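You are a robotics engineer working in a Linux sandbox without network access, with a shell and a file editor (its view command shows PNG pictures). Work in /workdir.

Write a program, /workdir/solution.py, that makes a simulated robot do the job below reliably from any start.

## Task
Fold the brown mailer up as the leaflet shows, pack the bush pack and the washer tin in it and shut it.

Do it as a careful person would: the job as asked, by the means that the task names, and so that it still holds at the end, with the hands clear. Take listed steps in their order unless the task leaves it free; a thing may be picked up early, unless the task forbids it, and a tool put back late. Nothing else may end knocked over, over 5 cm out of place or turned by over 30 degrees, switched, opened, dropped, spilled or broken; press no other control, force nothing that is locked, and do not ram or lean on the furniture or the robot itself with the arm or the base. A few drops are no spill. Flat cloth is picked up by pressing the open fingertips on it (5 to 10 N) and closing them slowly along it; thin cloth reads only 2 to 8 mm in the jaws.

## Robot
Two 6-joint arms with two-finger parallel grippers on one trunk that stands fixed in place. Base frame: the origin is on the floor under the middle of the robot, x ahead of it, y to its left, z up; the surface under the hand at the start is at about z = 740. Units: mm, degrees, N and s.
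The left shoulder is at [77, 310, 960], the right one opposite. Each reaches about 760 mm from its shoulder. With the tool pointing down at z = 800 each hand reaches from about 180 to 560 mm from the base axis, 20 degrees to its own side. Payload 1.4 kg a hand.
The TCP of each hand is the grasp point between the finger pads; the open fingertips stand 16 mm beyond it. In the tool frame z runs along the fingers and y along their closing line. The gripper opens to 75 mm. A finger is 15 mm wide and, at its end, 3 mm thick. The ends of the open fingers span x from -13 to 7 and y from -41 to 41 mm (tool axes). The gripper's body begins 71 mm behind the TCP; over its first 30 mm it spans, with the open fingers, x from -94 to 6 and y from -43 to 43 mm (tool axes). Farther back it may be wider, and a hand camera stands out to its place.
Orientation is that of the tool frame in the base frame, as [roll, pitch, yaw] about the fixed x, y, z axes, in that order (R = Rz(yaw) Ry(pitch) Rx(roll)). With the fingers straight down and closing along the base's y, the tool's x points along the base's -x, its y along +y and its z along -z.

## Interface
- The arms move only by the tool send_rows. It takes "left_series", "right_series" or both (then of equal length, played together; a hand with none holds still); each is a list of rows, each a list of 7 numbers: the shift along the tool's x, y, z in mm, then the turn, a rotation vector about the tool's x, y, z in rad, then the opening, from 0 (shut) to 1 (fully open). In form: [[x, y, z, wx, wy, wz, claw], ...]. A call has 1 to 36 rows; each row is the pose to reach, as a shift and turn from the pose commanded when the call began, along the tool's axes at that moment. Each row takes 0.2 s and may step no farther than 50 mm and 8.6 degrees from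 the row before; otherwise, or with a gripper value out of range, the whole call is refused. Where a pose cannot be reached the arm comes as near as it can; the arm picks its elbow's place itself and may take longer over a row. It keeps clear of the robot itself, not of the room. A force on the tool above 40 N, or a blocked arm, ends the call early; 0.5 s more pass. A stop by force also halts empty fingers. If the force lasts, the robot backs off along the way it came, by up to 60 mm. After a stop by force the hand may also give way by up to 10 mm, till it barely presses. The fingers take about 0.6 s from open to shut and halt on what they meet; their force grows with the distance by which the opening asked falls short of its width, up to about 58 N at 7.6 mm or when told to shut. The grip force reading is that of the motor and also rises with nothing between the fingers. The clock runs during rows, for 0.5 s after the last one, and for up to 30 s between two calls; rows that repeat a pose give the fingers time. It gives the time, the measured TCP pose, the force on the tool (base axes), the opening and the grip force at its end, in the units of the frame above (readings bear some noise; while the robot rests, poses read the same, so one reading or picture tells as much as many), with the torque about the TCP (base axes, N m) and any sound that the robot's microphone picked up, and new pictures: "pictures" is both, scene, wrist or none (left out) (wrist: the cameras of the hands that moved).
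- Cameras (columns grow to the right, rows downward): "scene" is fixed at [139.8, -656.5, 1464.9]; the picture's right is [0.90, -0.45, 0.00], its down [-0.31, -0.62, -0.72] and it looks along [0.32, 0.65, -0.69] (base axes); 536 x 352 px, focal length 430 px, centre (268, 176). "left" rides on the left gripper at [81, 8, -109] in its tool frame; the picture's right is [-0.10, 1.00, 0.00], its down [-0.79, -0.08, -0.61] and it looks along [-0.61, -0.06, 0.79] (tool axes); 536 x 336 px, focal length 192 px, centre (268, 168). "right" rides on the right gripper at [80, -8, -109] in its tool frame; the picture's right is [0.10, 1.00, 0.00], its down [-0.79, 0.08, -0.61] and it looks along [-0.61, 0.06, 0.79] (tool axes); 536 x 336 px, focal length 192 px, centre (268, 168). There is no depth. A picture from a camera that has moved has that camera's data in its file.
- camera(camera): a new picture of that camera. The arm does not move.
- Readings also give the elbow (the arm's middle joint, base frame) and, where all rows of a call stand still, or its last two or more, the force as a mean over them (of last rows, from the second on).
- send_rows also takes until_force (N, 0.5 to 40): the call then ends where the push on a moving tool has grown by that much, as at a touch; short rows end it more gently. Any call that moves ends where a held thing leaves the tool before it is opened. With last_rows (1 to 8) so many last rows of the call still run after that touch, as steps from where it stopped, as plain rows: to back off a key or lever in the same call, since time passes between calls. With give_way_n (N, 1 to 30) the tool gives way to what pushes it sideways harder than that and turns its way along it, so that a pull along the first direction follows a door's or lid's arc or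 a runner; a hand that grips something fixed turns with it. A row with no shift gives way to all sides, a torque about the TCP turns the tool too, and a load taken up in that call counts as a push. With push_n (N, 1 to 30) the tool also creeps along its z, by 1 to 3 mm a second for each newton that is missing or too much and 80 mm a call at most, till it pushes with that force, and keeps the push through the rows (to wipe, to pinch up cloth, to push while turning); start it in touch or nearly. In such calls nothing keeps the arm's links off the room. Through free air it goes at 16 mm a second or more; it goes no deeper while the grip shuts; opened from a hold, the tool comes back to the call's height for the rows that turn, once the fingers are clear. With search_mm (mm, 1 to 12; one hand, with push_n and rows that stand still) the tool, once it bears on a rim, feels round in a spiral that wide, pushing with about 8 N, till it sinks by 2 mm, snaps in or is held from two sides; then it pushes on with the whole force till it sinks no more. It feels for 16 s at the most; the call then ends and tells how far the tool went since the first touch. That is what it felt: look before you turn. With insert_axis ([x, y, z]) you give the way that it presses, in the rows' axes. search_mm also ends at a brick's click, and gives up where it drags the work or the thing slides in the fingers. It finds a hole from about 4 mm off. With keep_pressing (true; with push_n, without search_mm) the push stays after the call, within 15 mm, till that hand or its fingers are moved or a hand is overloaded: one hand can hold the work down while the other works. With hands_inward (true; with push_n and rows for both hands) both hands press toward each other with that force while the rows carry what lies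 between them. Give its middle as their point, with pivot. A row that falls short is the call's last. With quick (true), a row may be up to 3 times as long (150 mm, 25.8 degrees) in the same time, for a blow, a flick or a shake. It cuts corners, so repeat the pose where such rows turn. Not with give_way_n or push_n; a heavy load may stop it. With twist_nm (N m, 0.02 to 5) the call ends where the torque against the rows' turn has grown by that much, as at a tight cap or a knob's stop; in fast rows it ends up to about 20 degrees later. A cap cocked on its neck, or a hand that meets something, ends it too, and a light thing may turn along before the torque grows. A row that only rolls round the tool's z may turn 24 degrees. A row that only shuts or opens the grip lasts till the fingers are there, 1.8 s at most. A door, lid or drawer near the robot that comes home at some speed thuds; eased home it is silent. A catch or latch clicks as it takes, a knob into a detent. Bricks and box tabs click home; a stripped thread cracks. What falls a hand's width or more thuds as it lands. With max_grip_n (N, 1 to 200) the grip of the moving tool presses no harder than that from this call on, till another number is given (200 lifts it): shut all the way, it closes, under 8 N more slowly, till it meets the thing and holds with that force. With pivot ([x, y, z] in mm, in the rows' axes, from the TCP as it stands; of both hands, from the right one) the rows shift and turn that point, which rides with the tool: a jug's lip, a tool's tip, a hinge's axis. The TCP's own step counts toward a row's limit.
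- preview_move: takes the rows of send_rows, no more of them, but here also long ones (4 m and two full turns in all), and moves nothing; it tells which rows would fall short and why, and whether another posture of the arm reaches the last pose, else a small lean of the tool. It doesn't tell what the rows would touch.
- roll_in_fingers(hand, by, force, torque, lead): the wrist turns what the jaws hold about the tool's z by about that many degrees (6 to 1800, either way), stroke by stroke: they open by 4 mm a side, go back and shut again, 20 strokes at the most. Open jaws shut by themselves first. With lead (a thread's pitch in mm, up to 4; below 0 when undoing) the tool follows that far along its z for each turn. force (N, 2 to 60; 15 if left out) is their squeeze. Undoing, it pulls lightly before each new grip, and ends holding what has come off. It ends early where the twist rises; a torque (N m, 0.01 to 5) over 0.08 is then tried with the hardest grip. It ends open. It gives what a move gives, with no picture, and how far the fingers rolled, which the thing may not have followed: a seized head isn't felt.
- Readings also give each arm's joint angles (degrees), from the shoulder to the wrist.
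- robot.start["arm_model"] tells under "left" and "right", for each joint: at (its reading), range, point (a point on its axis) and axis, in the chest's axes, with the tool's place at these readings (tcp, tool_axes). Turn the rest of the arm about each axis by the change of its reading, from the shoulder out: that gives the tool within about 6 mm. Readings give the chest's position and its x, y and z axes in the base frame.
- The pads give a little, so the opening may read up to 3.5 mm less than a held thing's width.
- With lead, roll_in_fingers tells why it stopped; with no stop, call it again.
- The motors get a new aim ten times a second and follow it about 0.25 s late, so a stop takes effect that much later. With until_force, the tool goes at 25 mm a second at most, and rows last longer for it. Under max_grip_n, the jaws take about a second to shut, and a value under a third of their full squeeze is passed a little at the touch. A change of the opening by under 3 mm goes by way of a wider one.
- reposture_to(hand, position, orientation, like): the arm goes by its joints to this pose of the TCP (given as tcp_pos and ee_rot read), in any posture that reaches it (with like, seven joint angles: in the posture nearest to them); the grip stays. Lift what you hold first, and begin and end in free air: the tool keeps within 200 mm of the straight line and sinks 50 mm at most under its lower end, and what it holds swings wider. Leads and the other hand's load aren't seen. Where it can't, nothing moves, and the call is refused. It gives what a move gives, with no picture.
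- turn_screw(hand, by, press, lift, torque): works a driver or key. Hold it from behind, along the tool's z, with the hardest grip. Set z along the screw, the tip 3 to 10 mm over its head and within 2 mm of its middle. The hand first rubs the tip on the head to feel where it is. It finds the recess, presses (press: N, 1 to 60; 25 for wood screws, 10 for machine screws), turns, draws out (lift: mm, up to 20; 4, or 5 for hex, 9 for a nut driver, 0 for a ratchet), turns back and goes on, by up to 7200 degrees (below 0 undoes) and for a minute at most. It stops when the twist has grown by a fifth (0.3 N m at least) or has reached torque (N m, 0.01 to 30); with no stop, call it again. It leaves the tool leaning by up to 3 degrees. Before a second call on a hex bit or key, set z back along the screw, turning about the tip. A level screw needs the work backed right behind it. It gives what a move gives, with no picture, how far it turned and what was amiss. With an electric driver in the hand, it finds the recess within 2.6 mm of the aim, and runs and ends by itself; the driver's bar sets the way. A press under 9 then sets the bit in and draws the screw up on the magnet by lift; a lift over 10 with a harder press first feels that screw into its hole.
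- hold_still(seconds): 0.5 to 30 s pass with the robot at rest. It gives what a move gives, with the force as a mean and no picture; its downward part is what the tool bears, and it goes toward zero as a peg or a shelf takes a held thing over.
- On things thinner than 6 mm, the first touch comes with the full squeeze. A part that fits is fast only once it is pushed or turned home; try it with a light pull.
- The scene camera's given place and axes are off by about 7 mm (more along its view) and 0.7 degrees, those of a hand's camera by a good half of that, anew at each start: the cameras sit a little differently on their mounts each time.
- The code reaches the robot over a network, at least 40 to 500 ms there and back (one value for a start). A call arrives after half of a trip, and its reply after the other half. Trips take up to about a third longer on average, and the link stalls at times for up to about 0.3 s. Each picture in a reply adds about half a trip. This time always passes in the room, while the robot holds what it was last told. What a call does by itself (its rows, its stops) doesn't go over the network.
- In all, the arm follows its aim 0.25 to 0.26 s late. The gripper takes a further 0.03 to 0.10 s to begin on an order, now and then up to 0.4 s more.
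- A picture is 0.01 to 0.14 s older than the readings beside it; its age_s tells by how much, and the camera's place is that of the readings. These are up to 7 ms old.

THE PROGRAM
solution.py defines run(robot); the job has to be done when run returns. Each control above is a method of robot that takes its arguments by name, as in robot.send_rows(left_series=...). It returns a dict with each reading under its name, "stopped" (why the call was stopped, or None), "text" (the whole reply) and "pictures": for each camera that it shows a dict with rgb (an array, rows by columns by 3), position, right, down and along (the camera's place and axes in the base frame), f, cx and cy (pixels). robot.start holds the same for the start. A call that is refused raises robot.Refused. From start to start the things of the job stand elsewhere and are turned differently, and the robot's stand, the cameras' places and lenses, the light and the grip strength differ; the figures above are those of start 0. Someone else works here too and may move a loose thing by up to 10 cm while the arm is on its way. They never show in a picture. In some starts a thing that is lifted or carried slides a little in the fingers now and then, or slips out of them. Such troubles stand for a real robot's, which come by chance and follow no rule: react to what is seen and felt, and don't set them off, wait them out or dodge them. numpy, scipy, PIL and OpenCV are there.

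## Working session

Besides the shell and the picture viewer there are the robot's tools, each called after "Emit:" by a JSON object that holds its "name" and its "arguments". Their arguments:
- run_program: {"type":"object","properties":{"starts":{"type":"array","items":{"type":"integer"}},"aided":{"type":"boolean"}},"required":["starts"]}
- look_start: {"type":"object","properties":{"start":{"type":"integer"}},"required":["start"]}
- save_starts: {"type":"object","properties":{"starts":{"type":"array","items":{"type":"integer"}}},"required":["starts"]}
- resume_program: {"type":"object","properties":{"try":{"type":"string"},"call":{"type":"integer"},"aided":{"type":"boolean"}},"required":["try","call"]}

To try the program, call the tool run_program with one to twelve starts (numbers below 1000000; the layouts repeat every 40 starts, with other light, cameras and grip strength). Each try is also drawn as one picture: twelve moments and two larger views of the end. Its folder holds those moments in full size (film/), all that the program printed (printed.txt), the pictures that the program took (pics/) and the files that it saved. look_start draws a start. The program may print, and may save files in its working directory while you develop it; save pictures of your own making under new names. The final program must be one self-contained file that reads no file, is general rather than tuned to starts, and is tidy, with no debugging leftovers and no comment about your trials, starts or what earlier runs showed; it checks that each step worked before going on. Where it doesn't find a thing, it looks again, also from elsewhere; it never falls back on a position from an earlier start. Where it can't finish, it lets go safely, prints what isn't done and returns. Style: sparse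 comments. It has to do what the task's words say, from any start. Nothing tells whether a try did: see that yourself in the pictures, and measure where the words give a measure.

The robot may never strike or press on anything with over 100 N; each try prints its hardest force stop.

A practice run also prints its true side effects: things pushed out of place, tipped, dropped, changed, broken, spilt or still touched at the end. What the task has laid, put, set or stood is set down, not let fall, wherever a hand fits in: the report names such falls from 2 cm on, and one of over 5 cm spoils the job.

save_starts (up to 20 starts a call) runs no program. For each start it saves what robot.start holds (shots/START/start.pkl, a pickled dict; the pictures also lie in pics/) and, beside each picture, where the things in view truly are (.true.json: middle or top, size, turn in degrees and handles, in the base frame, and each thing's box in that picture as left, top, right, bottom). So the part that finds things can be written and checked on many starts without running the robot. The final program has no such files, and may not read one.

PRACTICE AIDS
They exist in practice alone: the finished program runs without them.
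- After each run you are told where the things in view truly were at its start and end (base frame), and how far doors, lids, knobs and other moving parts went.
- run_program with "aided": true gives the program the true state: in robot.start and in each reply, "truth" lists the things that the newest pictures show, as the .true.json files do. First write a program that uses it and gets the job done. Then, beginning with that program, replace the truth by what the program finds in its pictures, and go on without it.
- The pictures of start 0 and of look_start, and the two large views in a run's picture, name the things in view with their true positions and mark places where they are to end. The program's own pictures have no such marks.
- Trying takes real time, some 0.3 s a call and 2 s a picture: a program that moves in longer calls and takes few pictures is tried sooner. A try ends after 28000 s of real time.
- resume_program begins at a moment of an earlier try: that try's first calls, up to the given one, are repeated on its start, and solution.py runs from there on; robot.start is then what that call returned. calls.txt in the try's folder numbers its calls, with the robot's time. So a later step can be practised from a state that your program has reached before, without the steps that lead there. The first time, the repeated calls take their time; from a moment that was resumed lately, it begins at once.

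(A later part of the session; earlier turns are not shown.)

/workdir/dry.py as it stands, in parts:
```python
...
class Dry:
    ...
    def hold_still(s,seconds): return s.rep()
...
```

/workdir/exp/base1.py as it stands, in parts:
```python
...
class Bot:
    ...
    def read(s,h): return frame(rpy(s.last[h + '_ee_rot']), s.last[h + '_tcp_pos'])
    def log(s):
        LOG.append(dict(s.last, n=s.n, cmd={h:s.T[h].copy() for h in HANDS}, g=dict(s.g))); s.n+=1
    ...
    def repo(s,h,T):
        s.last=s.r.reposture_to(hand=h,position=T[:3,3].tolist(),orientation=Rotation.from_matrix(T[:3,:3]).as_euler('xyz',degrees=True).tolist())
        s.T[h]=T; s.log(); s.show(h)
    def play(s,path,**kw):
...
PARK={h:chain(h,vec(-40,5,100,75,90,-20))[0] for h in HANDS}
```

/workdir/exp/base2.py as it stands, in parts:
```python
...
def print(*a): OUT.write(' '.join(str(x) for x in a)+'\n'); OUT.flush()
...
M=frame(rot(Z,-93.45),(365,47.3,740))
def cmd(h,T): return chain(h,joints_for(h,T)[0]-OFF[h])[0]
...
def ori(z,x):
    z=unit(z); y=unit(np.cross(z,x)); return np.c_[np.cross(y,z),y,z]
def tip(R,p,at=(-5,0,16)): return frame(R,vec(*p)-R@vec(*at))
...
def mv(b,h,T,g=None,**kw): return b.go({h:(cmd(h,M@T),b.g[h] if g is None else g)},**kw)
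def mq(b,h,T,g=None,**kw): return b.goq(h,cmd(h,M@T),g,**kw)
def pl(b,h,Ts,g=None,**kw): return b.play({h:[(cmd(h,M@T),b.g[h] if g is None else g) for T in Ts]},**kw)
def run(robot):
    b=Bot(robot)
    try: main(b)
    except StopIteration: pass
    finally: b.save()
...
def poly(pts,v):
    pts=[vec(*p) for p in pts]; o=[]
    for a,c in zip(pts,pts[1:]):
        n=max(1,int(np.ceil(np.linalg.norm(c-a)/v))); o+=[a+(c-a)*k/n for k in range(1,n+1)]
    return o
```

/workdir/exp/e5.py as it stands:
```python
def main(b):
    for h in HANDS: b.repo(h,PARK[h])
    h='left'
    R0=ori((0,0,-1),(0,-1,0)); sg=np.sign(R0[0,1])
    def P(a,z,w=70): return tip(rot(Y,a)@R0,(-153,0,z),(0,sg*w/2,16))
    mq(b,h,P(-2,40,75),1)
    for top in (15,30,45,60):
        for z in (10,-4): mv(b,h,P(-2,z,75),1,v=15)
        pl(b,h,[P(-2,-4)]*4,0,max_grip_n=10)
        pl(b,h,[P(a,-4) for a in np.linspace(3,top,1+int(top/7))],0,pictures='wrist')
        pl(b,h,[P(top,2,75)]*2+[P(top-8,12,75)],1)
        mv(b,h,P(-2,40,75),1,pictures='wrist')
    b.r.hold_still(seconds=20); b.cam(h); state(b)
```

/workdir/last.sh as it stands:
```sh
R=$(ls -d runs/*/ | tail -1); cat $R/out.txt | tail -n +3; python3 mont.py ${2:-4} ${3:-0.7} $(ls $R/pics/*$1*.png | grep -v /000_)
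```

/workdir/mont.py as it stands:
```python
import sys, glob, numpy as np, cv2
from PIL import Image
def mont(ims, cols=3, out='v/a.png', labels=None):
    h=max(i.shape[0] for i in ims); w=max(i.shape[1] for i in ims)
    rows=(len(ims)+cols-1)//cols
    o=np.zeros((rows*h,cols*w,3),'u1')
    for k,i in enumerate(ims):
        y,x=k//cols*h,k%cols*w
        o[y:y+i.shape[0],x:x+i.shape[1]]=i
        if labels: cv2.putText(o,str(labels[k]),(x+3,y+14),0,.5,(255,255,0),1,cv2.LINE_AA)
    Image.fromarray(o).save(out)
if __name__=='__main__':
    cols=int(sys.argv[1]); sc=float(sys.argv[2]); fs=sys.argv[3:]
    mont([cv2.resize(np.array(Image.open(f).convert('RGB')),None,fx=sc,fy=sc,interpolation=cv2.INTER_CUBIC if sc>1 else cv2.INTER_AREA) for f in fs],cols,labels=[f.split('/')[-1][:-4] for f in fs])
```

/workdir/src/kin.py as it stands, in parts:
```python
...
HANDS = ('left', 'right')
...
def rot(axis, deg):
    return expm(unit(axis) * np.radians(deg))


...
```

Emit:
{"name": "run_program", "arguments": {"starts": [19], "aided": true}}

```text
start 19: the program ran to its end; ended at 60 s after 29 calls; force stops 0; side effects: none; picture: runs/013_start19/film.png
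truly, at the start (base frame, mm): brown mailer middle [364.0, 47.0, 741.0], turned -93.0 degrees; bush pack middle [583.0, 243.0, 750.0], turned -69.0 degrees; brown mailer inside top [368.0, 47.0, 743.0], turned -93.0 degrees; washer tin middle [488.0, -148.0, 749.0], turned -103.0 degrees; sealing sleeve middle [369.0, 570.0, 749.0], turned -90.0 degrees; blanking slide middle [441.0, 615.0, 799.0], turned -90.0 degrees; sealing sleeve middle [373.0, 510.0, 749.0], turned -90.0 degrees; sealing sleeve middle [373.0, 630.0, 749.0], turned -90.0 degrees; test nipple middle [442.0, 530.0, 766.0], turned -90.0 degrees; blanking slide middle [489.0, 615.0, 799.0], turned -90.0 degrees; test nipple middle [490.0, 530.0, 766.0], turned -90.0 degrees; nipple holder middle [490.0, 530.0, 750.0], turned -90.0 degrees; slide holder middle [490.0, 615.0, 755.0], turned -90.0 degrees; blanking slide middle [537.0, 615.0, 799.0], turned -90.0 degrees; test nipple middle [538.0, 530.0, 766.0], turned -90.0 degrees; clamp bar middle [330.0, 860.0, 746.0], turned -90.0 degrees
truly, at the end (base frame, mm): brown mailer middle [353.0, 47.0, 742.0], turned -95.0 degrees; bush pack middle [583.0, 243.0, 750.0], turned -69.0 degrees; brown mailer inside top [357.0, 46.0, 743.0], turned -95.0 degrees; washer tin middle [488.0, -148.0, 749.0], turned -103.0 degrees; brown mailer left inner wall middle [370.0, 233.0, 758.0], turned to 31.6 degrees (shut 90.0, open 0.0); brown mailer left wall top middle [367.0, 203.0, 742.0], turned to -0.4 degrees (shut 90.0, open 0.0); brown mailer left outer wall middle [364.0, 167.0, 742.0], turned to 0.0 degrees (shut 90.0, open 0.0); brown mailer left back ear middle [448.0, 147.0, 742.0], turned to 0.0 degrees (shut 90.0, open 0.0); brown mailer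 left front ear middle [278.0, 163.0, 742.0], turned to 0.1 degrees (shut 90.0, open 0.0); brown mailer left lid wing middle [533.0, 132.0, 742.0], turned to 0.0 degrees (shut 90.0, open 0.0); brown mailer back wall middle [440.0, 39.0, 742.0], turned to -0.0 degrees (shut 90.0, open 0.0); brown mailer front wall middle [267.0, 54.0, 742.0], turned to 0.1 degrees (shut 90.0, open 0.0); brown mailer lid middle [524.0, 31.0, 742.0], turned to 0.0 degrees (shut 90.0, open 0.0); sealing sleeve middle [373.0, 510.0, 749.0], turned -90.0 degrees; test nipple middle [442.0, 530.0, 766.0], turned -90.0 degrees; test nipple middle [490.0, 530.0, 766.0], turned -90.0 degrees
truly, parts that move: brown mailer left inner wall turns from 90 (shut) to 0 (open) degrees: 0 at the start, -0.5 to 62.8 on the way, 31.6 at the end; brown mailer left wall top turns from 90 (shut) to 0 (open) degrees: 0 at the start, -1.5 to 6.3 on the way, -0.4 at the end; brown mailer left outer wall turns from 90 (shut) to 0 (open) degrees: -0 at the start, -0.1 to 0.1 on the way, 0 at the end; brown mailer left front ear turns from 90 (shut) to 0 (open) degrees: -0 at the start, -0 to 0.1 on the way, 0.1 at the end; brown mailer left back ear turns from 90 (shut) to 0 (open) degrees: 0 at the start, 0 to 0 on the way, 0 at the end; brown mailer left lid wing turns from 90 (shut) to 0 (open) degrees: 0 at the start, 0 to 0 on the way, 0 at the end; brown mailer front wall turns from 90 (shut) to 0 (open) degrees: 0 at the start, 0 to 0.1 on the way, 0.1 at the end; brown mailer back wall turns from 90 (shut) to 0 (open) degrees: -0 at the start, -0 to -0 on the way, -0 at the end
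```

```bash
cd /workdir && sh last.sh left 4 0.6 2>&1 | cut -c1-250
```

```text
3 l aim [-190.5    5.    38.7] is [-191.2    3.    39.5] F [-0.4 -0.7  2. ] op 74.9  
4 l aim [-190.5    5.     8.7] is [-190.6    4.9   10. ] F [-0.7  0.3  1.9] op 74.9  
5 l aim [-190.5    5.    -5.3] is [-190.4    5.3    0. ] F [-1.5  0.7 12.4] op 74.9  
6 l aim [-188.     5.    -5.2] is [-189.     4.5    0.2] F [-0.7  4.  12.7] op 67.9  
7 l aim [-186.8    5.     5.1] is [-188.5    4.9   11.1] F [-3.  -0.8 11.6] op 64.7  
     [364.0, 47.0, 742.0] -93.0 0 {'left inner wall': 11.8, 'left wall top': 6.3}
8 l aim [-190.2    5.    16.6] is [-190.4    4.1   15.9] F [ 0.8  1.1 -1.6] op 74.9  
9 l aim [-190.5    5.    38.7] is [-190.8    6.7   37.4] F [ 0.3  2.7 -1.4] op 74.9  
     [363.0, 47.0, 742.0] -93.0 0 {}
10 l aim [-190.5    5.     8.7] is [-190.9    5.    10. ] F [-0.4 -1.2  2.7] op 74.9  
11 l aim [-190.5    5.    -5.3] is [-190.7    3.8    0. ] F [-1.5  0.3 12.2] op 74.9  
12 l aim [-188.     5.    -5.2] is [-189.8    3.6    0.3] F [-3.2  2.4 12.1] op 63.6  
13 l aim [-183.3    5.    13.5] is [-188.3    4.2   20.2] F [2.  2.2 8.9] op 59.3  
     [363.0, 47.0, 742.0] -93.0 0 {'left inner wall': 26.9, 'left wall top': 6.3}
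14 l aim [-187.8    5.    26. ] is [-189.2    4.2   25.6] F [ 1.1  4.  -1.8] op 74.9  
15 l aim [-190.5    5.    38.7] is [-190.3    5.3   38.1] F [-0.2  4.  -1.8] op 74.9  
     [363.0, 43.0, 742.0] -93.0 0 {'left inner wall': 6.3, 'left wall top': -1.1}
16 l aim [-190.5    5.     8.7] is [-191.2    6.    10.5] F [ 0.8 -0.5  1.8] op 74.9  
17 l aim [-190.5    5.    -5.3] is [-190.7    5.2    0.2] F [ 0.2  2.7 13.3] op 74.9  
18 l aim [-188.     5.    -5.2] is [-188.3    4.8   -0.1] F [-2.9 -0.6 11.5] op 64.0  
19 l aim [-177.7    5.    20.7] is [-179.6    5.8   22.8] F [ 1.   0.9 -0.1] op 40.6  
     [362.0, 46.0, 742.0] -93.0 0 {'left wall top': -1.4, 'left inner wall': 11.7}
20 l aim [-182.9    5.    34.6] is [-183.9    5.2   34.2] F [ 1.7  3.8 -2.3] op 74.9  
21 l aim [-190.5    5.    38.7] is [-190.6    4.6   38.5] F [-0.1  4.2 -0.6] op 74.9  
     [361.0, 42.0, 742.0] -92.0 0 {'left inner wall': 9.5, 'left wall top': -1.5}
22 l aim [-190.5    5.     8.7] is [-190.9    4.     9.9] F [-0.1 -0.9  1.7] op 74.9  
23 l aim [-190.5    5.    -5.3] is [-190.     4.    -0.1] F [-1.3 -2.1 14.3] op 74.5  
24 l aim [-188.     5.    -5.2] is [-188.2    3.8    0.3] F [-2.8  4.  12. ] op 63.2  
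25 l aim [-170.5    5.    26.3] is [-175.1    5.    38.3] F [-0.9 -2.   6.9] op 50.7  
     [354.0, 48.0, 742.0] -96.0 0 {'left inner wall': 62.8, 'left wall top': 4.8}
26 l aim [-176.1    5.    41.6] is [-177.3    4.9   41.5] F [ 3.6  3.7 -2.8] op 74.9  
27 l aim [-190.5    5.    38.7] is [-190.8    4.3   38. ] F [ 0.6  4.4 -0.3] op 74.9  
     [353.0, 47.0, 742.0] -95.0 0 {'left inner wall': 31.6}
     [353.0, 47.0, 742.0] -95.0 0 {'left inner wall': 31.6}
```

```bash
cd /workdir && cat > exp/e6.py <<'E'
def main(b):
    for h in HANDS: b.repo(h,PARK[h])
    h='left'
    R0=ori((0,0,-1),(0,-1,0)); sg=np.sign(R0[0,1])
    def P(a,z,w=56): return tip(rot(Y,a)@R0,(-78,82,z),(0,sg*w/2,16))
    mq(b,h,P(-2,40,64),64/75)
    for z in (10,-4): mv(b,h,P(-2,z,64),v=15)
    pl(b,h,[P(-2,-4)]*4,0,max_grip_n=10)
    top=45
    pl(b,h,[P(a,-4) for a in np.linspace(3,top,1+int(top/7))],0,pictures='wrist')
    pl(b,h,[P(top,2,70)]*2+[P(top-8,12,70)],70/75)
    mv(b,h,P(0,50,70),pictures='wrist')
    RR=ori((-.7,0,-1),(1,0,0))
    mq(b,'right',tip(RR,(60,55,30),(6,0,16)),1); mv(b,'right',tip(RR,(60,55,-3),(6,0,16)),v=10)
    Q=lambda d,z:tip(R0,(-84.8+d,82,z),(0,0,16))
    mv(b,h,Q(-65,50),0); mv(b,h,Q(-65,5),0,v=15); mv(b,h,Q(-35,5),0,v=10)
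    def push(*pts):
        for p in pts[:-1]: mv(b,h,Q(*p),v=12)
        mv(b,h,Q(*pts[-1]),v=12,pictures='wrist')
    push((-5,20)); push((-50,20))
    push((-5,20)); b.r.hold_still(seconds=10); push((-50,20))
    push((10,20)); push((-50,20))
    push((22,20)); push((-50,20))
    push((35,20)); push((-50,20))
    push((35,20),(35,5)); push((20,20),(-50,20))
    push((-50,70),(50,70),(50,30),(0,30)); push((50,30))
    push((-12,30)); push((50,30))
    push((-25,25)); push((50,30))
    push((-35,15)); push((-20,30),(50,30))
    push((-35,15),(-35,2)); push((-20,30),(50,30))
    push((50,70),(-65,70),(-65,5),(-35,5),(-5,20)); push((-50,20))
    push((22,20)); push((-50,20))
E
cat src/kin.py exp/base1.py exp/base2.py exp/e6.py > solution.py; python3 dry.py; grep MARG out.txt
```

```text
7 (30, '', '') (26, 'fin+') (-15, 'left', [33.0, 91.0, 14.0, 103.0, 127.0, 44.0])
8 (30, '', '') (16, 'fin-') (-16, 'left', [33.0, 90.0, 14.0, 104.0, 127.0, 44.0])
MARGIN left -15.188351313542336 [ 33.4  90.9  14.5 103.2 126.9  44.3]
MARGIN left -16.06486286064951 [ 30.7  79.3  29.7  92.1 121.6  38. ]
```

Emit:
{"name": "run_program", "arguments": {"starts": [19], "aided": true}}

```text
start 19: the program ran to its end; ended at 100 s after 53 calls; force stops 0; side effects: mailer is still touched; mailer left back ear is still touched; picture: runs/014_start19/film.png
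truly, at the start (base frame, mm): brown mailer middle [364.0, 47.0, 741.0], turned -93.0 degrees; bush pack middle [583.0, 243.0, 750.0], turned -69.0 degrees; brown mailer inside top [368.0, 47.0, 743.0], turned -93.0 degrees; washer tin middle [488.0, -148.0, 749.0], turned -103.0 degrees; sealing sleeve middle [369.0, 570.0, 749.0], turned -90.0 degrees; blanking slide middle [441.0, 615.0, 799.0], turned -90.0 degrees; sealing sleeve middle [373.0, 510.0, 749.0], turned -90.0 degrees; sealing sleeve middle [373.0, 630.0, 749.0], turned -90.0 degrees; test nipple middle [442.0, 530.0, 766.0], turned -90.0 degrees; blanking slide middle [489.0, 615.0, 799.0], turned -90.0 degrees; test nipple middle [490.0, 530.0, 766.0], turned -90.0 degrees; nipple holder middle [490.0, 530.0, 750.0], turned -90.0 degrees; slide holder middle [490.0, 615.0, 755.0], turned -90.0 degrees; blanking slide middle [537.0, 615.0, 799.0], turned -90.0 degrees; test nipple middle [538.0, 530.0, 766.0], turned -90.0 degrees; clamp bar middle [330.0, 860.0, 746.0], turned -90.0 degrees
truly, at the end (base frame, mm): brown mailer middle [358.0, 50.0, 741.0], turned -91.0 degrees; bush pack middle [583.0, 243.0, 750.0], turned -69.0 degrees; brown mailer inside top [362.0, 50.0, 743.0], turned -91.0 degrees; washer tin middle [488.0, -148.0, 749.0], turned -103.0 degrees; brown mailer left back ear middle [446.0, 157.0, 741.0], turned to -0.0 degrees (shut 90.0, open 0.0); brown mailer right back ear middle [441.0, -61.0, 742.0], turned to 0.0 degrees (shut 90.0, open 0.0); brown mailer back wall middle [445.0, 48.0, 741.0], turned to -0.0 degrees (shut 90.0, open 0.0); brown mailer right outer wall middle [356.0, -71.0, 742.0], turned to 0.0 degrees (shut 90.0, open 0.0); brown mailer left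 lid wing middle [532.0, 147.0, 742.0], turned to 0.2 degrees (shut 90.0, open 0.0); brown mailer left outer wall middle [361.0, 171.0, 742.0], turned to 0.0 degrees (shut 90.0, open 0.0); brown mailer left wall top middle [361.0, 207.0, 742.0], turned to -0.0 degrees (shut 90.0, open 0.0); brown mailer right wall top middle [355.0, -107.0, 742.0], turned to -0.0 degrees (shut 90.0, open 0.0); brown mailer right lid wing middle [528.0, -55.0, 742.0], turned to 0.0 degrees (shut 90.0, open 0.0); brown mailer left inner wall middle [362.0, 242.0, 742.0], turned to -0.0 degrees (shut 90.0, open 0.0); brown mailer lid middle [530.0, 46.0, 741.0], turned to 0.0 degrees (shut 90.0, open 0.0); brown mailer right inner wall middle [354.0, -142.0, 742.0], turned to -0.0 degrees (shut 90.0, open 0.0)
truly, parts that move: brown mailer left inner wall turns from 90 (shut) to 0 (open) degrees: 0 at the start, 0 to 0 on the way, -0 at the end; brown mailer left back ear turns from 90 (shut) to 0 (open) degrees: 0 at the start, -0.3 to 0.6 on the way, -0 at the end; brown mailer left outer wall turns from 90 (shut) to 0 (open) degrees: -0 at the start, -0 to 0.1 on the way, 0 at the end; brown mailer left wall top turns from 90 (shut) to 0 (open) degrees: 0 at the start, 0 to 0 on the way, -0 at the end; brown mailer left lid wing turns from 90 (shut) to 0 (open) degrees: 0 at the start, 0 to 0.2 on the way, 0.2 at the end; brown mailer back wall turns from 90 (shut) to 0 (open) degrees: -0 at the start, -0.1 to 0.1 on the way, -0 at the end; brown mailer lid turns from 90 (shut) to 0 (open) degrees: -0 at the start, -0 to 0.1 on the way, 0 at the end; brown mailer left front ear turns from 90 (shut) to 0 (open) degrees: -0 at the start, -0 to 0.1 on the way, 0.1 at the end
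```

```bash
cd /workdir && sh last.sh left 5 0.5 2>&1 | grep -B1 '^    ' | grep -v '^--' | cut -c1-150
```

```text
7 l aim [-102.9   82.3   11.2] is [-102.9   82.3   11.2] F [-2.4 -3.9  0.5] op 0.0  ['left hand out of reach, approached as far as the arm can: row 7 
     [362.0, 51.0, 742.0] -92.0 0 {}
9 l aim [-113.   87.   50.] is [-102.3   84.9   34.5] F [ 1.7  6.3 -1. ] op 69.8  
     [358.0, 41.0, 742.0] -93.0 0 {}
15 l aim [-89.8  87.   20. ] is [-78.4  85.7   8.2] F [-1.4 -4.9  0.8] op 0.0  
     [358.0, 43.0, 741.0] -93.0 0 {}
16 l aim [-134.8   87.    20. ] is [-117.4   85.5    4.3] F [ 2.3  5.5 -1. ] op 0.0  
     [358.0, 44.0, 741.0] -93.0 0 {}
17 l aim [-89.8  87.   20. ] is [-74.6  87.3   8.2] F [-2.1 -4.8  0.9] op 0.0  
     [358.0, 44.0, 741.0] -93.0 0 {}
18 l aim [-134.8   87.    20. ] is [-115.7   84.5    4. ] F [2.3 1.7 1.4] op 0.0  
     [358.0, 45.0, 741.0] -92.0 0 {}
19 l aim [-74.8  87.   20. ] is [-60.   88.7   9.5] F [-1.4 -6.2  1.8] op 0.0  
     [358.0, 45.0, 741.0] -92.0 0 {}
20 l aim [-134.8   87.    20. ] is [-115.    85.1    4. ] F [1.4 2.7 0.2] op 0.0  
     [359.0, 46.0, 741.0] -92.0 0 {}
21 l aim [-62.8  87.   20. ] is [-47.6  88.8  10.2] F [-1.1 -4.9  1.6] op 0.0  
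     [359.0, 46.0, 741.0] -92.0 0 {}
22 l aim [-134.8   87.    20. ] is [-118.2   83.6    4.3] F [ 2.2  5.  -0.4] op 0.0  
     [359.0, 47.0, 741.0] -92.0 0 {}
23 l aim [-49.8  87.   20. ] is [-36.9  89.2  11.4] F [-1.9 -4.7  0.4] op 0.0  
     [359.0, 47.0, 741.0] -92.0 0 {}
24 l aim [-134.8   87.    20. ] is [-116.    85.7    4. ] F [1.1 2.3 1.4] op 0.0  
     [359.0, 48.0, 741.0] -92.0 0 {}
26 l aim [-49.8  87.    5. ] is [-34.8  87.    3.1] F [-0.9  3.6 12.6] op 0.0  
     [359.0, 48.0, 741.0] -92.0 0 {}
28 l aim [-134.8   87.    20. ] is [-114.7   84.2    4.2] F [ 3.   4.9 -1.1] op 0.0  
     [359.0, 48.0, 741.0] -92.0 0 {}
32 l aim [-84.8  87.   30. ] is [-70.6  85.   16.2] F [ 2.1  5.5 -1.1] op 0.0  
     [359.0, 48.0, 741.0] -92.0 0 {}
33 l aim [-34.8  87.   30. ] is [-20.9  90.   22.4] F [-3.  -6.2  0.9] op 0.0  
     [359.0, 48.0, 741.0] -92.0 0 {}
34 l aim [-96.8  87.   30. ] is [-83.   85.5  15.5] F [ 1.7  5.1 -2.4] op 0.0  
     [359.0, 48.0, 741.0] -92.0 0 {}
35 l aim [-34.8  87.   30. ] is [-21.5  89.5  22. ] F [-3.1 -6.   0.9] op 0.0  
     [359.0, 48.0, 741.0] -92.0 0 {}
36 l aim [-109.8   87.    25. ] is [-95.9  84.6  10.4] F [ 0.3  2.3 -1.6] op 0.0  
     [359.0, 48.0, 741.0] -92.0 0 {}
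37 l aim [-34.8  87.   30. ] is [-21.8  89.7  22.7] F [-3.2 -5.5  0.1] op 0.0  
     [359.0, 48.0, 741.0] -92.0 0 {}
38 l aim [-119.8   87.    15. ] is [-93.8  86.    3.6] F [5.  4.6 2.3] op 0.0  
     [359.0, 49.0, 741.0] -91.0 0 {}
40 l aim [-34.8  87.   30. ] is [-21.2  88.4  24.2] F [1.2 3.8 0.7] op 0.0  
     [359.0, 49.0, 741.0] -91.0 0 {}
42 l aim [-119.8   87.     2. ] is [-93.3  83.9   0.6] F [ 0.5  0.2 21.3] op 0.0  
     [359.0, 50.0, 742.0] -91.0 0 {}
44 l aim [-34.8  87.   30. ] is [-19.8  88.7  21.9] F [-2.6 -6.2  1.7] op 0.0  
     [359.0, 50.0, 741.0] -91.0 0 {}
49 l aim [-89.8  87.   20. ] is [-79.8  86.8   8.3] F [-1.  -3.8  0.2] op 0.0  
     [358.0, 48.0, 741.0] -92.0 0 {}
50 l aim [-134.8   87.    20. ] is [-118.3   85.3    4.1] F [ 0.7  2.7 -0.4] op 0.0  
     [358.0, 49.0, 741.0] -91.0 0 {}
51 l aim [-62.8  87.   20. ] is [-47.8  88.2  10.1] F [-1.6 -6.1  1.3] op 0.0  
     [358.0, 49.0, 741.0] -91.0 0 {}
52 l aim [-134.8   87.    20. ] is [-114.8   84.7    4.1] F [3.  3.9 0.2] op 0.0  
     [358.0, 50.0, 741.0] -91.0 0 {}
```

```bash
cd /workdir && python3 - <<'E'
import pickle
L=pickle.load(open('runs/014_start19/log.pkl','rb'))
print([l for l in L[7]['text'].split('\n') if 'reach' in l]); print([l for l in L[8]['text'].split('\n') if 'reach' in l])
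E
sed -i 's/,82,z/,-82,z/; s/(60,55,/(60,-35,/g' exp/e6.py
cat > b.sh <<'E'
cat src/kin.py exp/base1.py exp/base2.py exp/$1.py > solution.py; python3 dry.py > dry.txt 2>&1; cat dry.txt
if grep -q MARG out.txt || grep -qE '^[0-9]+ \([0-5],' dry.txt; then echo 'NOT OK'; echo 'def run(robot): pass' > solution.py; fi
E
sh b.sh e6
```

```text
['left hand out of reach, approached as far as the arm can: row 7 (row 7: joint 4 at its end (1 is at the shoulder); short by 10.0 mm and 8.0 degrees)']
['left hand out of reach, approached as far as the arm can: row 1 (row 1: joint 4 at its end (1 is at the shoulder); short by 14.0 mm and 7.0 degrees)']
24 (15, 'j5', 'j5') (50, 'fin+') (46, 'left', [36.0, 31.0, 116.0, 35.0, 90.0, 37.0])
26 (15, 'j5', 'j5') (50, 'fin+') (46, 'left', [36.0, 31.0, 116.0, 35.0, 90.0, 37.0])
27 (15, 'j5', 'j5') (34, 'fin+') (46, 'left', [36.0, 32.0, 116.0, 33.0, 90.0, 37.0])
31 (17, 'j5', 'j5') (99,) (42, 'left', [36.0, 24.0, 112.0, 46.0, 90.0, 38.0])
32 (2, 'j5', 'j5') (60, 'fin+') (43, 'left', [38.0, 27.0, 111.0, 44.0, 90.0, 40.0])
33 (12, 'j5', 'j5') (60, 'fin+') (45, 'left', [37.0, 30.0, 114.0, 37.0, 90.0, 38.0])
34 (2, 'j5', 'j5') (60, 'fin+') (44, 'left', [38.0, 31.0, 113.0, 38.0, 90.0, 40.0])
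35 (12, 'j5', 'j5') (60, 'fin+') (45, 'left', [36.0, 30.0, 114.0, 37.0, 90.0, 38.0])
36 (2, 'j5', 'j5') (60, 'fin+') (44, 'left', [38.0, 31.0, 113.0, 38.0, 90.0, 40.0])
37 (12, 'j5', 'j5') (55, 'fin+') (45, 'left', [36.0, 30.0, 115.0, 37.0, 90.0, 38.0])
38 (2, 'j5', 'j5') (55, 'fin-') (44, 'left', [38.0, 31.0, 113.0, 38.0, 90.0, 40.0])
39 (12, 'j5', 'j5') (45, 'fin+') (45, 'left', [36.0, 30.0, 115.0, 37.0, 90.0, 38.0])
41 (2, 'j5', 'j5') (60, 'fin+') (44, 'left', [38.0, 31.0, 113.0, 38.0, 90.0, 40.0])
42 (12, 'j5', 'j5') (45, 'fin+') (45, 'left', [36.0, 30.0, 115.0, 37.0, 90.0, 38.0])
45 (2, 'j5', 'j5') (60, 'fin+') (44, 'left', [38.0, 31.0, 113.0, 38.0, 90.0, 40.0])
46 (4, 'j5', 'j5') (70, 'fin+') (42, 'left', [38.0, 26.0, 110.0, 46.0, 90.0, 40.0])
NOT OK
```

```bash
cd /workdir && sed -i 's/(60,-35,/(125,-20,/g' exp/e6.py; sh b.sh e6
```

```text
(no output)
```

Emit:
{"name": "run_program", "arguments": {"starts": [19], "aided": true}}

```text
start 19: the program ran to its end; ended at 97 s after 53 calls; force stops 0; side effects: mailer right front ear is still touched; mailer right side is still touched; picture: runs/015_start19/film.png
truly, at the start (base frame, mm): brown mailer middle [364.0, 47.0, 741.0], turned -93.0 degrees; bush pack middle [583.0, 243.0, 750.0], turned -69.0 degrees; brown mailer inside top [368.0, 47.0, 743.0], turned -93.0 degrees; washer tin middle [488.0, -148.0, 749.0], turned -103.0 degrees; sealing sleeve middle [369.0, 570.0, 749.0], turned -90.0 degrees; blanking slide middle [441.0, 615.0, 799.0], turned -90.0 degrees; sealing sleeve middle [373.0, 510.0, 749.0], turned -90.0 degrees; sealing sleeve middle [373.0, 630.0, 749.0], turned -90.0 degrees; test nipple middle [442.0, 530.0, 766.0], turned -90.0 degrees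; blanking slide middle [489.0, 615.0, 799.0], turned -90.0 degrees; test nipple middle [490.0, 530.0, 766.0], turned -90.0 degrees; nipple holder middle [490.0, 530.0, 750.0], turned -90.0 degrees; slide holder middle [490.0, 615.0, 755.0], turned -90.0 degrees; blanking slide middle [537.0, 615.0, 799.0], turned -90.0 degrees; test nipple middle [538.0, 530.0, 766.0], turned -90.0 degrees; clamp bar middle [330.0, 860.0, 746.0], turned -90.0 degrees
truly, at the end (base frame, mm): brown mailer middle [363.0, 46.0, 741.0], turned -92.0 degrees; bush pack middle [583.0, 243.0, 750.0], turned -69.0 degrees; brown mailer inside top [367.0, 46.0, 743.0], turned -92.0 degrees; washer tin middle [488.0, -148.0, 749.0], turned -103.0 degrees; brown mailer right outer wall middle [360.0, -75.0, 741.0], turned to -0.0 degrees (shut 90.0, open 0.0); brown mailer right wall top middle [358.0, -110.0, 741.0], turned to 0.1 degrees (shut 90.0, open 0.0); brown mailer left front ear middle [282.0, 157.0, 745.0], turned to 7.7 degrees (shut 90.0, open 0.0); brown mailer right front ear middle [275.0, -60.0, 742.0], turned to -0.1 degrees (shut 90.0, open 0.0); brown mailer right inner wall middle [357.0, -146.0, 742.0], turned to 0.0 degrees (shut 90.0, open 0.0); brown mailer left outer wall middle [367.0, 167.0, 742.0], turned to -0.0 degrees (shut 90.0, open 0.0); brown mailer left wall top middle [368.0, 203.0, 742.0], turned to -0.0 degrees (shut 90.0, open 0.0); brown mailer left inner wall middle [369.0, 238.0, 742.0], turned to 0.0 degrees (shut 90.0, open 0.0); brown mailer right back ear middle [445.0, -65.0, 742.0], turned to 0.0 degrees (shut 90.0, open 0.0); brown mailer front wall middle [277.0, 49.0, 742.0], turned to 0.1 degrees (shut 90.0, open 0.0); brown mailer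 back wall middle [450.0, 44.0, 742.0], turned to 0.0 degrees (shut 90.0, open 0.0); brown mailer left back ear middle [452.0, 152.0, 742.0], turned to 0.0 degrees (shut 90.0, open 0.0)
truly, parts that move: brown mailer left inner wall turns from 90 (shut) to 0 (open) degrees: 0 at the start, 0 to 0 on the way, 0 at the end; brown mailer left front ear turns from 90 (shut) to 0 (open) degrees: -0 at the start, -0 to 8.1 on the way, 7.7 at the end; brown mailer left outer wall turns from 90 (shut) to 0 (open) degrees: -0 at the start, -0 to 0.1 on the way, -0 at the end; brown mailer left wall top turns from 90 (shut) to 0 (open) degrees: 0 at the start, 0 to 0 on the way, -0 at the end; brown mailer front wall turns from 90 (shut) to 0 (open) degrees: 0 at the start, 0 to 0.1 on the way, 0.1 at the end; brown mailer left back ear turns from 90 (shut) to 0 (open) degrees: 0 at the start, 0 to 0.1 on the way, 0 at the end; brown mailer back wall turns from 90 (shut) to 0 (open) degrees: -0 at the start, -0 to -0 on the way, 0 at the end; brown mailer right front ear turns from 90 (shut) to 0 (open) degrees: -0 at the start, -0.1 to 0.1 on the way, -0.1 at the end
```

```bash
cd /workdir && sh last.sh left 5 0.5 2>&1 | grep '^    ' | cut -c1-150
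```

```text
     [363.0, 47.0, 742.0] -93.0 0 {'left front ear': 5.4}
     [364.0, 45.0, 742.0] -92.0 0 {'left front ear': 5.3}
     [363.0, 45.0, 741.0] -92.0 0 {'left front ear': 8.1}
     [363.0, 45.0, 741.0] -92.0 0 {'left front ear': 8.1}
     [363.0, 45.0, 741.0] -92.0 0 {'left front ear': 8.1}
     [363.0, 45.0, 741.0] -92.0 0 {'left front ear': 8.0}
     [363.0, 45.0, 741.0] -92.0 0 {'left front ear': 8.0}
     [363.0, 45.0, 741.0] -92.0 0 {'left front ear': 8.0}
     [363.0, 45.0, 741.0] -92.0 0 {'left front ear': 8.0}
     [363.0, 45.0, 741.0] -92.0 0 {'left front ear': 8.0}
     [363.0, 45.0, 741.0] -92.0 0 {'left front ear': 8.0}
     [363.0, 45.0, 741.0] -92.0 0 {'left front ear': 8.0}
     [363.0, 46.0, 741.0] -92.0 0 {'left front ear': 8.0}
     [363.0, 46.0, 741.0] -92.0 0 {'left front ear': 8.0}
     [363.0, 46.0, 741.0] -92.0 0 {'left front ear': 8.0}
     [363.0, 46.0, 741.0] -92.0 0 {'left front ear': 8.0}
     [363.0, 46.0, 741.0] -92.0 0 {'left front ear': 8.0}
     [363.0, 46.0, 741.0] -92.0 0 {'left front ear': 8.0}
     [363.0, 46.0, 741.0] -92.0 0 {'left front ear': 8.0}
     [363.0, 46.0, 741.0] -92.0 0 {'left front ear': 8.0}
     [363.0, 46.0, 741.0] -92.0 0 {'left front ear': 8.0}
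     [363.0, 46.0, 741.0] -92.0 0 {'left front ear': 8.0}
     [363.0, 46.0, 741.0] -92.0 0 {}
     [363.0, 46.0, 741.0] -92.0 0 {'left front ear': 4.8}
     [363.0, 46.0, 741.0] -92.0 0 {'left front ear': 7.7}
     [363.0, 46.0, 741.0] -92.0 0 {'left front ear': 7.7}
     [363.0, 46.0, 741.0] -92.0 0 {'left front ear': 7.7}
     [363.0, 46.0, 741.0] -92.0 0 {'left front ear': 7.7}
```

```bash
cd /workdir && sed -n 3,24p runs/015_start19/out.txt | cut -c1-150; python3 mont.py 3 1 $(ls runs/015_start19/pics/*left.png | sed -n 2,4p)
```

```text
3 l aim [-110.   -77.    38.9] is [-111.   -77.    40.8] F [0.4 0.3 1.3] op 64.0  
4 l aim [-110.   -77.     8.9] is [-110.5  -76.    10.9] F [1.1 0.4 1.5] op 64.0  
5 l aim [-110.   -77.    -5.1] is [-109.8  -76.9   -0.1] F [-1.9 -1.6 13.2] op 64.0  
6 l aim [-106.  -77.   -5.] is [-106.8  -77.3    0.3] F [-4.1  0.6 14.4] op 56.6  
7 l aim [-97.8 -77.   15.8] is [-100.   -76.1   21.5] F [-0.2 -0.1  2.2] op 38.6  
     [363.0, 47.0, 742.0] -93.0 0 {'left front ear': 5.4}
8 l aim [-106.   -77.    33.1] is [-106.8  -76.9   33. ] F [2.3 2.2 0.1] op 69.4  
9 l aim [-113.  -77.   50.] is [-113.   -76.7   49.7] F [ 1.5  3.2 -0.5] op 69.4  
     [364.0, 45.0, 742.0] -92.0 0 {'left front ear': 5.3}
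10 r aim [116.  -20.   36.3] is [117.4 -20.4  36.2] F [-0.6 -0.6  2. ] op 74.9  
11 r aim [116.  -20.    3.3] is [115.8 -20.5   7.7] F [ 3.5 -1.8 13.9] op 74.9  
12 l aim [-149.8  -77.    50. ] is [-149.5  -77.4   50.9] F [-1.4 -1.5 -0.5] op 55.4  
13 l aim [-149.8  -77.     5. ] is [-149.5  -78.     5.9] F [ 0.  -0.1  2.4] op 34.3  
14 l aim [-119.8  -77.     5. ] is [-139.1  -81.7    5.3] F [-7.8  0.3  2.9] op 14.0  
15 l aim [-89.8 -77.   20. ] is [-89.8 -76.3  19.3] F [-1.4 -2.4  0.3] op 0.0  
     [363.0, 45.0, 741.0] -92.0 0 {'left front ear': 8.1}
16 l aim [-134.8  -77.    20. ] is [-135.2  -77.3   19.3] F [ 1.6  3.2 -1.5] op 0.0  
     [363.0, 45.0, 741.0] -92.0 0 {'left front ear': 8.1}
17 l aim [-89.8 -77.   20. ] is [-90.1 -76.2  20.8] F [-0.1 -2.1  1. ] op 0.0  
     [363.0, 45.0, 741.0] -92.0 0 {'left front ear': 8.1}
18 l aim [-134.8  -77.    20. ] is [-135.5  -78.4   18.6] F [ 1.6  2.4 -1.4] op 0.0  
     [363.0, 45.0, 741.0] -92.0 0 {'left front ear': 8.0}
```

View /workdir/v/a.png

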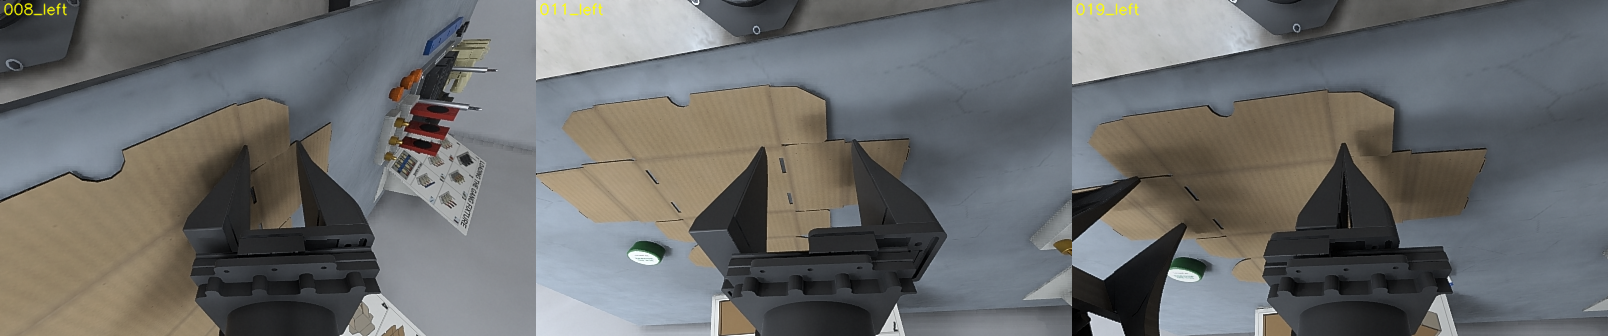

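```bash
cd /workdir && python3 - <<'E'
s=open('exp/e6.py').read()
s=s.replace("w=56): return tip(rot(Y,a)@R0,(-78,","w=69): return tip(rot(Y,a)@R0,(-63,")
s=s.replace("P(-2,40,64),64/75","P(-2,40,75),1").replace("(10,-4): mv(b,h,P(-2,z,64)","(10,-6): mv(b,h,P(-2,z,75)")
s=s.replace("[P(-2,-4)]*4","[P(-2,-6)]*6").replace("top=45","top=35").replace("[P(a,-4) for","[P(a,-6-a/10) for")
s=s.replace("[P(top,2,70)]*2+[P(top-8,12,70)],70/75)","[P(top,2,75)]*2+[P(top-8,12,75)],1,max_grip_n=200)")
s=s.replace("    Q=lambda d,z:tip(R0,","    Q=lambda d,z,a=0:tip(rot(Y,-a)@R0,")
s=s.replace("mv(b,h,Q(-65,50),0); mv(b,h,Q(-65,5),0,v=15); mv(b,h,Q(-35,5),0,v=10)","mv(b,h,Q(-65,50,30),0); mv(b,h,Q(-65,4,30),0,v=15); mv(b,h,Q(-42,4,30),0,v=10); mv(b,h,Q(-25,14,30),0,v=10)")
s=s.replace("(-65,5),(-35,5),(-5,20)","(-65,4,30),(-42,4,30),(-25,14,30),(-5,20)")
open('exp/e6.py','w').write(s)
E
sh b.sh e6
```

```text
(no output)
```

Emit:
{"name": "run_program", "arguments": {"starts": [19], "aided": true}}

```text
start 19: the program ran to its end; ended at 99 s after 55 calls; force stops 0; side effects: mailer right side is still touched; picture: runs/016_start19/film.png
truly, at the start (base frame, mm): brown mailer middle [364.0, 47.0, 741.0], turned -93.0 degrees; bush pack middle [583.0, 243.0, 750.0], turned -69.0 degrees; brown mailer inside top [368.0, 47.0, 743.0], turned -93.0 degrees; washer tin middle [488.0, -148.0, 749.0], turned -103.0 degrees; sealing sleeve middle [369.0, 570.0, 749.0], turned -90.0 degrees; blanking slide middle [441.0, 615.0, 799.0], turned -90.0 degrees; sealing sleeve middle [373.0, 510.0, 749.0], turned -90.0 degrees; sealing sleeve middle [373.0, 630.0, 749.0], turned -90.0 degrees; test nipple middle [442.0, 530.0, 766.0], turned -90.0 degrees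; blanking slide middle [489.0, 615.0, 799.0], turned -90.0 degrees; test nipple middle [490.0, 530.0, 766.0], turned -90.0 degrees; nipple holder middle [490.0, 530.0, 750.0], turned -90.0 degrees; slide holder middle [490.0, 615.0, 755.0], turned -90.0 degrees; blanking slide middle [537.0, 615.0, 799.0], turned -90.0 degrees; test nipple middle [538.0, 530.0, 766.0], turned -90.0 degrees; clamp bar middle [330.0, 860.0, 746.0], turned -90.0 degrees
truly, at the end (base frame, mm): brown mailer middle [357.0, 52.0, 742.0], turned -91.0 degrees; bush pack middle [583.0, 243.0, 750.0], turned -69.0 degrees; brown mailer inside top [361.0, 52.0, 743.0], turned -91.0 degrees; washer tin middle [488.0, -148.0, 749.0], turned -103.0 degrees; brown mailer right outer wall middle [355.0, -69.0, 741.0], turned to -0.1 degrees (shut 90.0, open 0.0); brown mailer right wall top middle [354.0, -105.0, 741.0], turned to 0.6 degrees (shut 90.0, open 0.0); brown mailer left front ear middle [274.0, 162.0, 747.0], turned to 12.1 degrees (shut 90.0, open 0.0); brown mailer right inner wall middle [353.0, -140.0, 742.0], turned to -0.0 degrees (shut 90.0, open 0.0); brown mailer right front ear middle [270.0, -55.0, 742.0], turned to 0.3 degrees (shut 90.0, open 0.0); brown mailer left outer wall middle [359.0, 173.0, 742.0], turned to 0.1 degrees (shut 90.0, open 0.0); brown mailer left wall top middle [360.0, 209.0, 742.0], turned to -0.0 degrees (shut 90.0, open 0.0); brown mailer left inner wall middle [361.0, 244.0, 742.0], turned to -0.0 degrees (shut 90.0, open 0.0); brown mailer right back ear middle [440.0, -59.0, 742.0], turned to 0.3 degrees (shut 90.0, open 0.0); brown mailer front wall middle [271.0, 53.0, 742.0], turned to 0.0 degrees (shut 90.0, open 0.0); brown mailer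 left back ear middle [444.0, 159.0, 742.0], turned to 0.0 degrees (shut 90.0, open 0.0); brown mailer back wall middle [444.0, 50.0, 742.0], turned to -0.1 degrees (shut 90.0, open 0.0)
truly, parts that move: brown mailer left inner wall turns from 90 (shut) to 0 (open) degrees: 0 at the start, 0 to 0 on the way, -0 at the end; brown mailer left front ear turns from 90 (shut) to 0 (open) degrees: -0 at the start, -0 to 32.2 on the way, 12.1 at the end; brown mailer left outer wall turns from 90 (shut) to 0 (open) degrees: -0 at the start, -0 to 0.2 on the way, 0.1 at the end; brown mailer left wall top turns from 90 (shut) to 0 (open) degrees: 0 at the start, 0 to 0 on the way, -0 at the end; brown mailer front wall turns from 90 (shut) to 0 (open) degrees: 0 at the start, 0 to 0.1 on the way, 0 at the end; brown mailer left back ear turns from 90 (shut) to 0 (open) degrees: 0 at the start, 0 to 0 on the way, 0 at the end; brown mailer back wall turns from 90 (shut) to 0 (open) degrees: -0 at the start, -0.1 to -0 on the way, -0.1 at the end; brown mailer right front ear turns from 90 (shut) to 0 (open) degrees: -0 at the start, -0 to 0.3 on the way, 0.3 at the end
```

```bash
cd /workdir && sh last.sh left 5 0.5 2>&1 | grep -B1 '^    ' | grep -v '^--' | cut -c1-150 | sed 's/aim.* F/F/; s/^ *\[.*\] -9.*0 {/{/' | paste - -
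```

```text
7 l F [0.4 0.2 5.1] op 50.3  	{'left front ear': 8.3}
9 l F [ 1.8  2.7 -2.3] op 74.9  	{'left front ear': 8.3}
16 l F [-13.   -1.6   5.8] op 0.0  	{'left front ear': 31.7}
17 l F [ 0.5 -2.  -0.1] op 0.0  	{'left front ear': 10.9}
18 l F [-2.5 -2.5  1.4] op 0.0  	{'left front ear': 10.9}
19 l F [ 0.9  2.4 -1.4] op 0.0  	{'left front ear': 10.9}
20 l F [-1.6 -3.3  1.1] op 0.0  	{'left front ear': 10.9}
21 l F [ 0.8  3.3 -0.7] op 0.0  	{'left front ear': 10.9}
22 l F [-2.2 -2.9  1. ] op 0.0  	{'left front ear': 10.9}
23 l F [ 0.8  2.6 -1.5] op 0.0  	{'left front ear': 10.9}
24 l F [-1.8 -2.6  0.3] op 0.0  	{'left front ear': 10.9}
25 l F [ 1.8  2.5 -2.2] op 0.0  	{'left front ear': 10.9}
27 l F [-0.8 -0.5  2.9] op 0.0  	{'left front ear': 10.9}
29 l F [ 2.1  2.7 -2.9] op 0.0  	{'left front ear': 10.9}
33 l F [ 1.5  3.1 -1.5] op 0.0  	{'left front ear': 10.9}
34 l F [-1.9 -2.9  1.9] op 0.0  	{'left front ear': 10.9}
35 l F [ 1.4  2.8 -1.1] op 0.0  	{'left front ear': 10.9}
36 l F [-2.3 -3.   0.5] op 0.0  	{'left front ear': 10.9}
37 l F [ 1.4  2.3 -1.7] op 0.0  	{'left front ear': 10.9}
38 l F [-2.4 -2.9  0.8] op 0.0  	{'left front ear': 10.9}
39 l F [ 1.3  2.6 -2.1] op 0.0  	{'left front ear': 10.9}
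41 l F [-2.1 -1.7  0.3] op 0.0  	{'left front ear': 10.9}
43 l F [-0.6 -0.1  3. ] op 0.0  	{'left front ear': 1.7}
45 l F [-1.9 -1.8 -0.1] op 0.0  	{'left front ear': 8.2}
51 l F [-11.9  -2.2   5.6] op 0.0  	{'left front ear': 32.2}
52 l F [ 0.3  2.7 -1.5] op 0.0  	{'left front ear': 12.1}
53 l F [-1.2 -3.6  0.7] op 0.0  	{'left front ear': 12.1}
54 l F [ 0.1  2.3 -1.8] op 0.0  	{'left front ear': 12.1}
```

```bash
cd /workdir && cat > exp/e6.py <<'E'
def main(b):
    for h in HANDS: b.repo(h,PARK[h])
    h='left'
    R0=ori((0,0,-1),(0,-1,0)); sg=np.sign(R0[0,1])
    def P(a,z,w=69): return tip(rot(Y,a)@R0,(-63,-82,z),(0,sg*w/2,16))
    mq(b,h,P(-2,40,75),1)
    for z in (10,-7): mv(b,h,P(-2,z,75),v=15)
    rows=[(-2,67),(-2,67),(-2,67),(5,66),(12,65),(19,64),(26,62.5),(33,61)]
    b.play({h:[(cmd(h,M@P(a,-7-a/6,w)),w/75) for a,w in rows]},pictures='wrist')
    print(b.last['left_grip_force'])
    pl(b,h,[P(33,2,75)]*2+[P(26,12,75)],1)
    mv(b,h,P(0,50,70),pictures='wrist')
    RR=ori((-.7,0,-1),(1,0,0))
    mq(b,'right',tip(RR,(125,-20,30),(6,0,16)),1); mv(b,'right',tip(RR,(125,-20,-7),(6,0,16)),v=10)
    Q=lambda d,z,a=0:tip(rot(Y,-a)@R0,(-84.8+d,-82,z),(0,0,16))
    mv(b,h,Q(-65,50),0); mv(b,h,Q(-65,1),0,v=15)
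    def push(*pts):
        pl(b,h,[Q(*p) for p in poly([cur[0],*pts],12)],pictures='wrist'); cur[0]=pts[-1]
    cur=[(-65,1)]
    up=[(-46,1),(-40,15),(-28,27),(-15,30)]
    push(*up,(-5,20)); push((-50,20))
    push((-5,20)); b.r.hold_still(seconds=10); push((-50,20))
    push((10,20)); push((-50,20))
    push((22,20)); push((-50,20))
    push((35,20)); push((-50,20))
    push((35,20),(35,5)); push((20,20),(-50,20))
    push((35,20),(35,0)); push((20,20),(-50,20))
    push((-50,70),(50,70),(50,30),(0,30)); push((50,30))
    push((-12,30)); push((50,30))
    push((-25,25)); push((50,30))
    push((-35,15)); push((-20,30),(50,30))
    push((-35,15),(-35,2)); push((-20,30),(50,30))
    push((50,70),(-65,70),(-65,1),*up,(-5,20)); push((-50,20))
    push((22,20)); push((-50,20))
E
sh b.sh e6
```

```text
(no output)
```

Emit:
{"name": "run_program", "arguments": {"starts": [19], "aided": true}}

```text
start 19: the program ran to its end; ended at 9 s after 6 calls; force stops 1, the hardest at 40 N; side effects: mailer front is still touched; picture: runs/017_start19/film.png
truly, at the start (base frame, mm): brown mailer middle [364.0, 47.0, 741.0], turned -93.0 degrees; bush pack middle [583.0, 243.0, 750.0], turned -69.0 degrees; brown mailer inside top [368.0, 47.0, 743.0], turned -93.0 degrees; washer tin middle [488.0, -148.0, 749.0], turned -103.0 degrees; sealing sleeve middle [369.0, 570.0, 749.0], turned -90.0 degrees; blanking slide middle [441.0, 615.0, 799.0], turned -90.0 degrees; sealing sleeve middle [373.0, 510.0, 749.0], turned -90.0 degrees; sealing sleeve middle [373.0, 630.0, 749.0], turned -90.0 degrees; test nipple middle [442.0, 530.0, 766.0], turned -90.0 degrees; blanking slide middle [489.0, 615.0, 799.0], turned -90.0 degrees; test nipple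 middle [490.0, 530.0, 766.0], turned -90.0 degrees; nipple holder middle [490.0, 530.0, 750.0], turned -90.0 degrees; slide holder middle [490.0, 615.0, 755.0], turned -90.0 degrees; blanking slide middle [537.0, 615.0, 799.0], turned -90.0 degrees; test nipple middle [538.0, 530.0, 766.0], turned -90.0 degrees; clamp bar middle [330.0, 860.0, 746.0], turned -90.0 degrees
truly, at the end (base frame, mm): brown mailer middle [363.0, 47.0, 742.0], turned -93.0 degrees; bush pack middle [583.0, 243.0, 750.0], turned -69.0 degrees; brown mailer inside top [367.0, 47.0, 743.0], turned -93.0 degrees; washer tin middle [488.0, -148.0, 749.0], turned -103.0 degrees; brown mailer left front ear middle [284.0, 160.0, 742.0], turned to 0.1 degrees (shut 90.0, open 0.0); brown mailer left outer wall middle [369.0, 168.0, 742.0], turned to 0.1 degrees (shut 90.0, open 0.0); brown mailer left wall top middle [371.0, 204.0, 742.0], turned to -0.0 degrees (shut 90.0, open 0.0); brown mailer front wall middle [276.0, 52.0, 741.0], turned to 0.0 degrees (shut 90.0, open 0.0); brown mailer left inner wall middle [373.0, 239.0, 742.0], turned to -0.0 degrees (shut 90.0, open 0.0); brown mailer left back ear middle [454.0, 151.0, 742.0], turned to 0.0 degrees (shut 90.0, open 0.0); brown mailer back wall middle [449.0, 42.0, 742.0], turned to -0.0 degrees (shut 90.0, open 0.0); brown mailer right front ear middle [272.0, -57.0, 742.0], turned to 0.0 degrees (shut 90.0, open 0.0); brown mailer right outer wall middle [356.0, -74.0, 742.0], turned to 0.0 degrees (shut 90.0, open 0.0); brown mailer left lid wing middle [539.0, 138.0, 741.0], turned to 0.0 degrees (shut 90.0, open 0.0); brown mailer right back ear middle [442.0, -66.0, 742.0], turned to 0.0 degrees (shut 90.0, open 0.0); brown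 mailer right wall top middle [354.0, -110.0, 742.0], turned to -0.0 degrees (shut 90.0, open 0.0)
truly, parts that move: brown mailer left inner wall turns from 90 (shut) to 0 (open) degrees: 0 at the start, 0 to 0 on the way, -0 at the end; brown mailer left front ear turns from 90 (shut) to 0 (open) degrees: -0 at the start, -0 to 0.1 on the way, 0.1 at the end; brown mailer left outer wall turns from 90 (shut) to 0 (open) degrees: -0 at the start, -0 to 0.1 on the way, 0.1 at the end; brown mailer left wall top turns from 90 (shut) to 0 (open) degrees: 0 at the start, 0 to 0 on the way, -0 at the end; brown mailer front wall turns from 90 (shut) to 0 (open) degrees: 0 at the start, 0 to 0 on the way, 0 at the end; brown mailer left back ear turns from 90 (shut) to 0 (open) degrees: 0 at the start, 0 to 0 on the way, 0 at the end; brown mailer back wall turns from 90 (shut) to 0 (open) degrees: -0 at the start, -0 to -0 on the way, -0 at the end; brown mailer right front ear turns from 90 (shut) to 0 (open) degrees: -0 at the start, -0 to -0 on the way, 0 at the end
```

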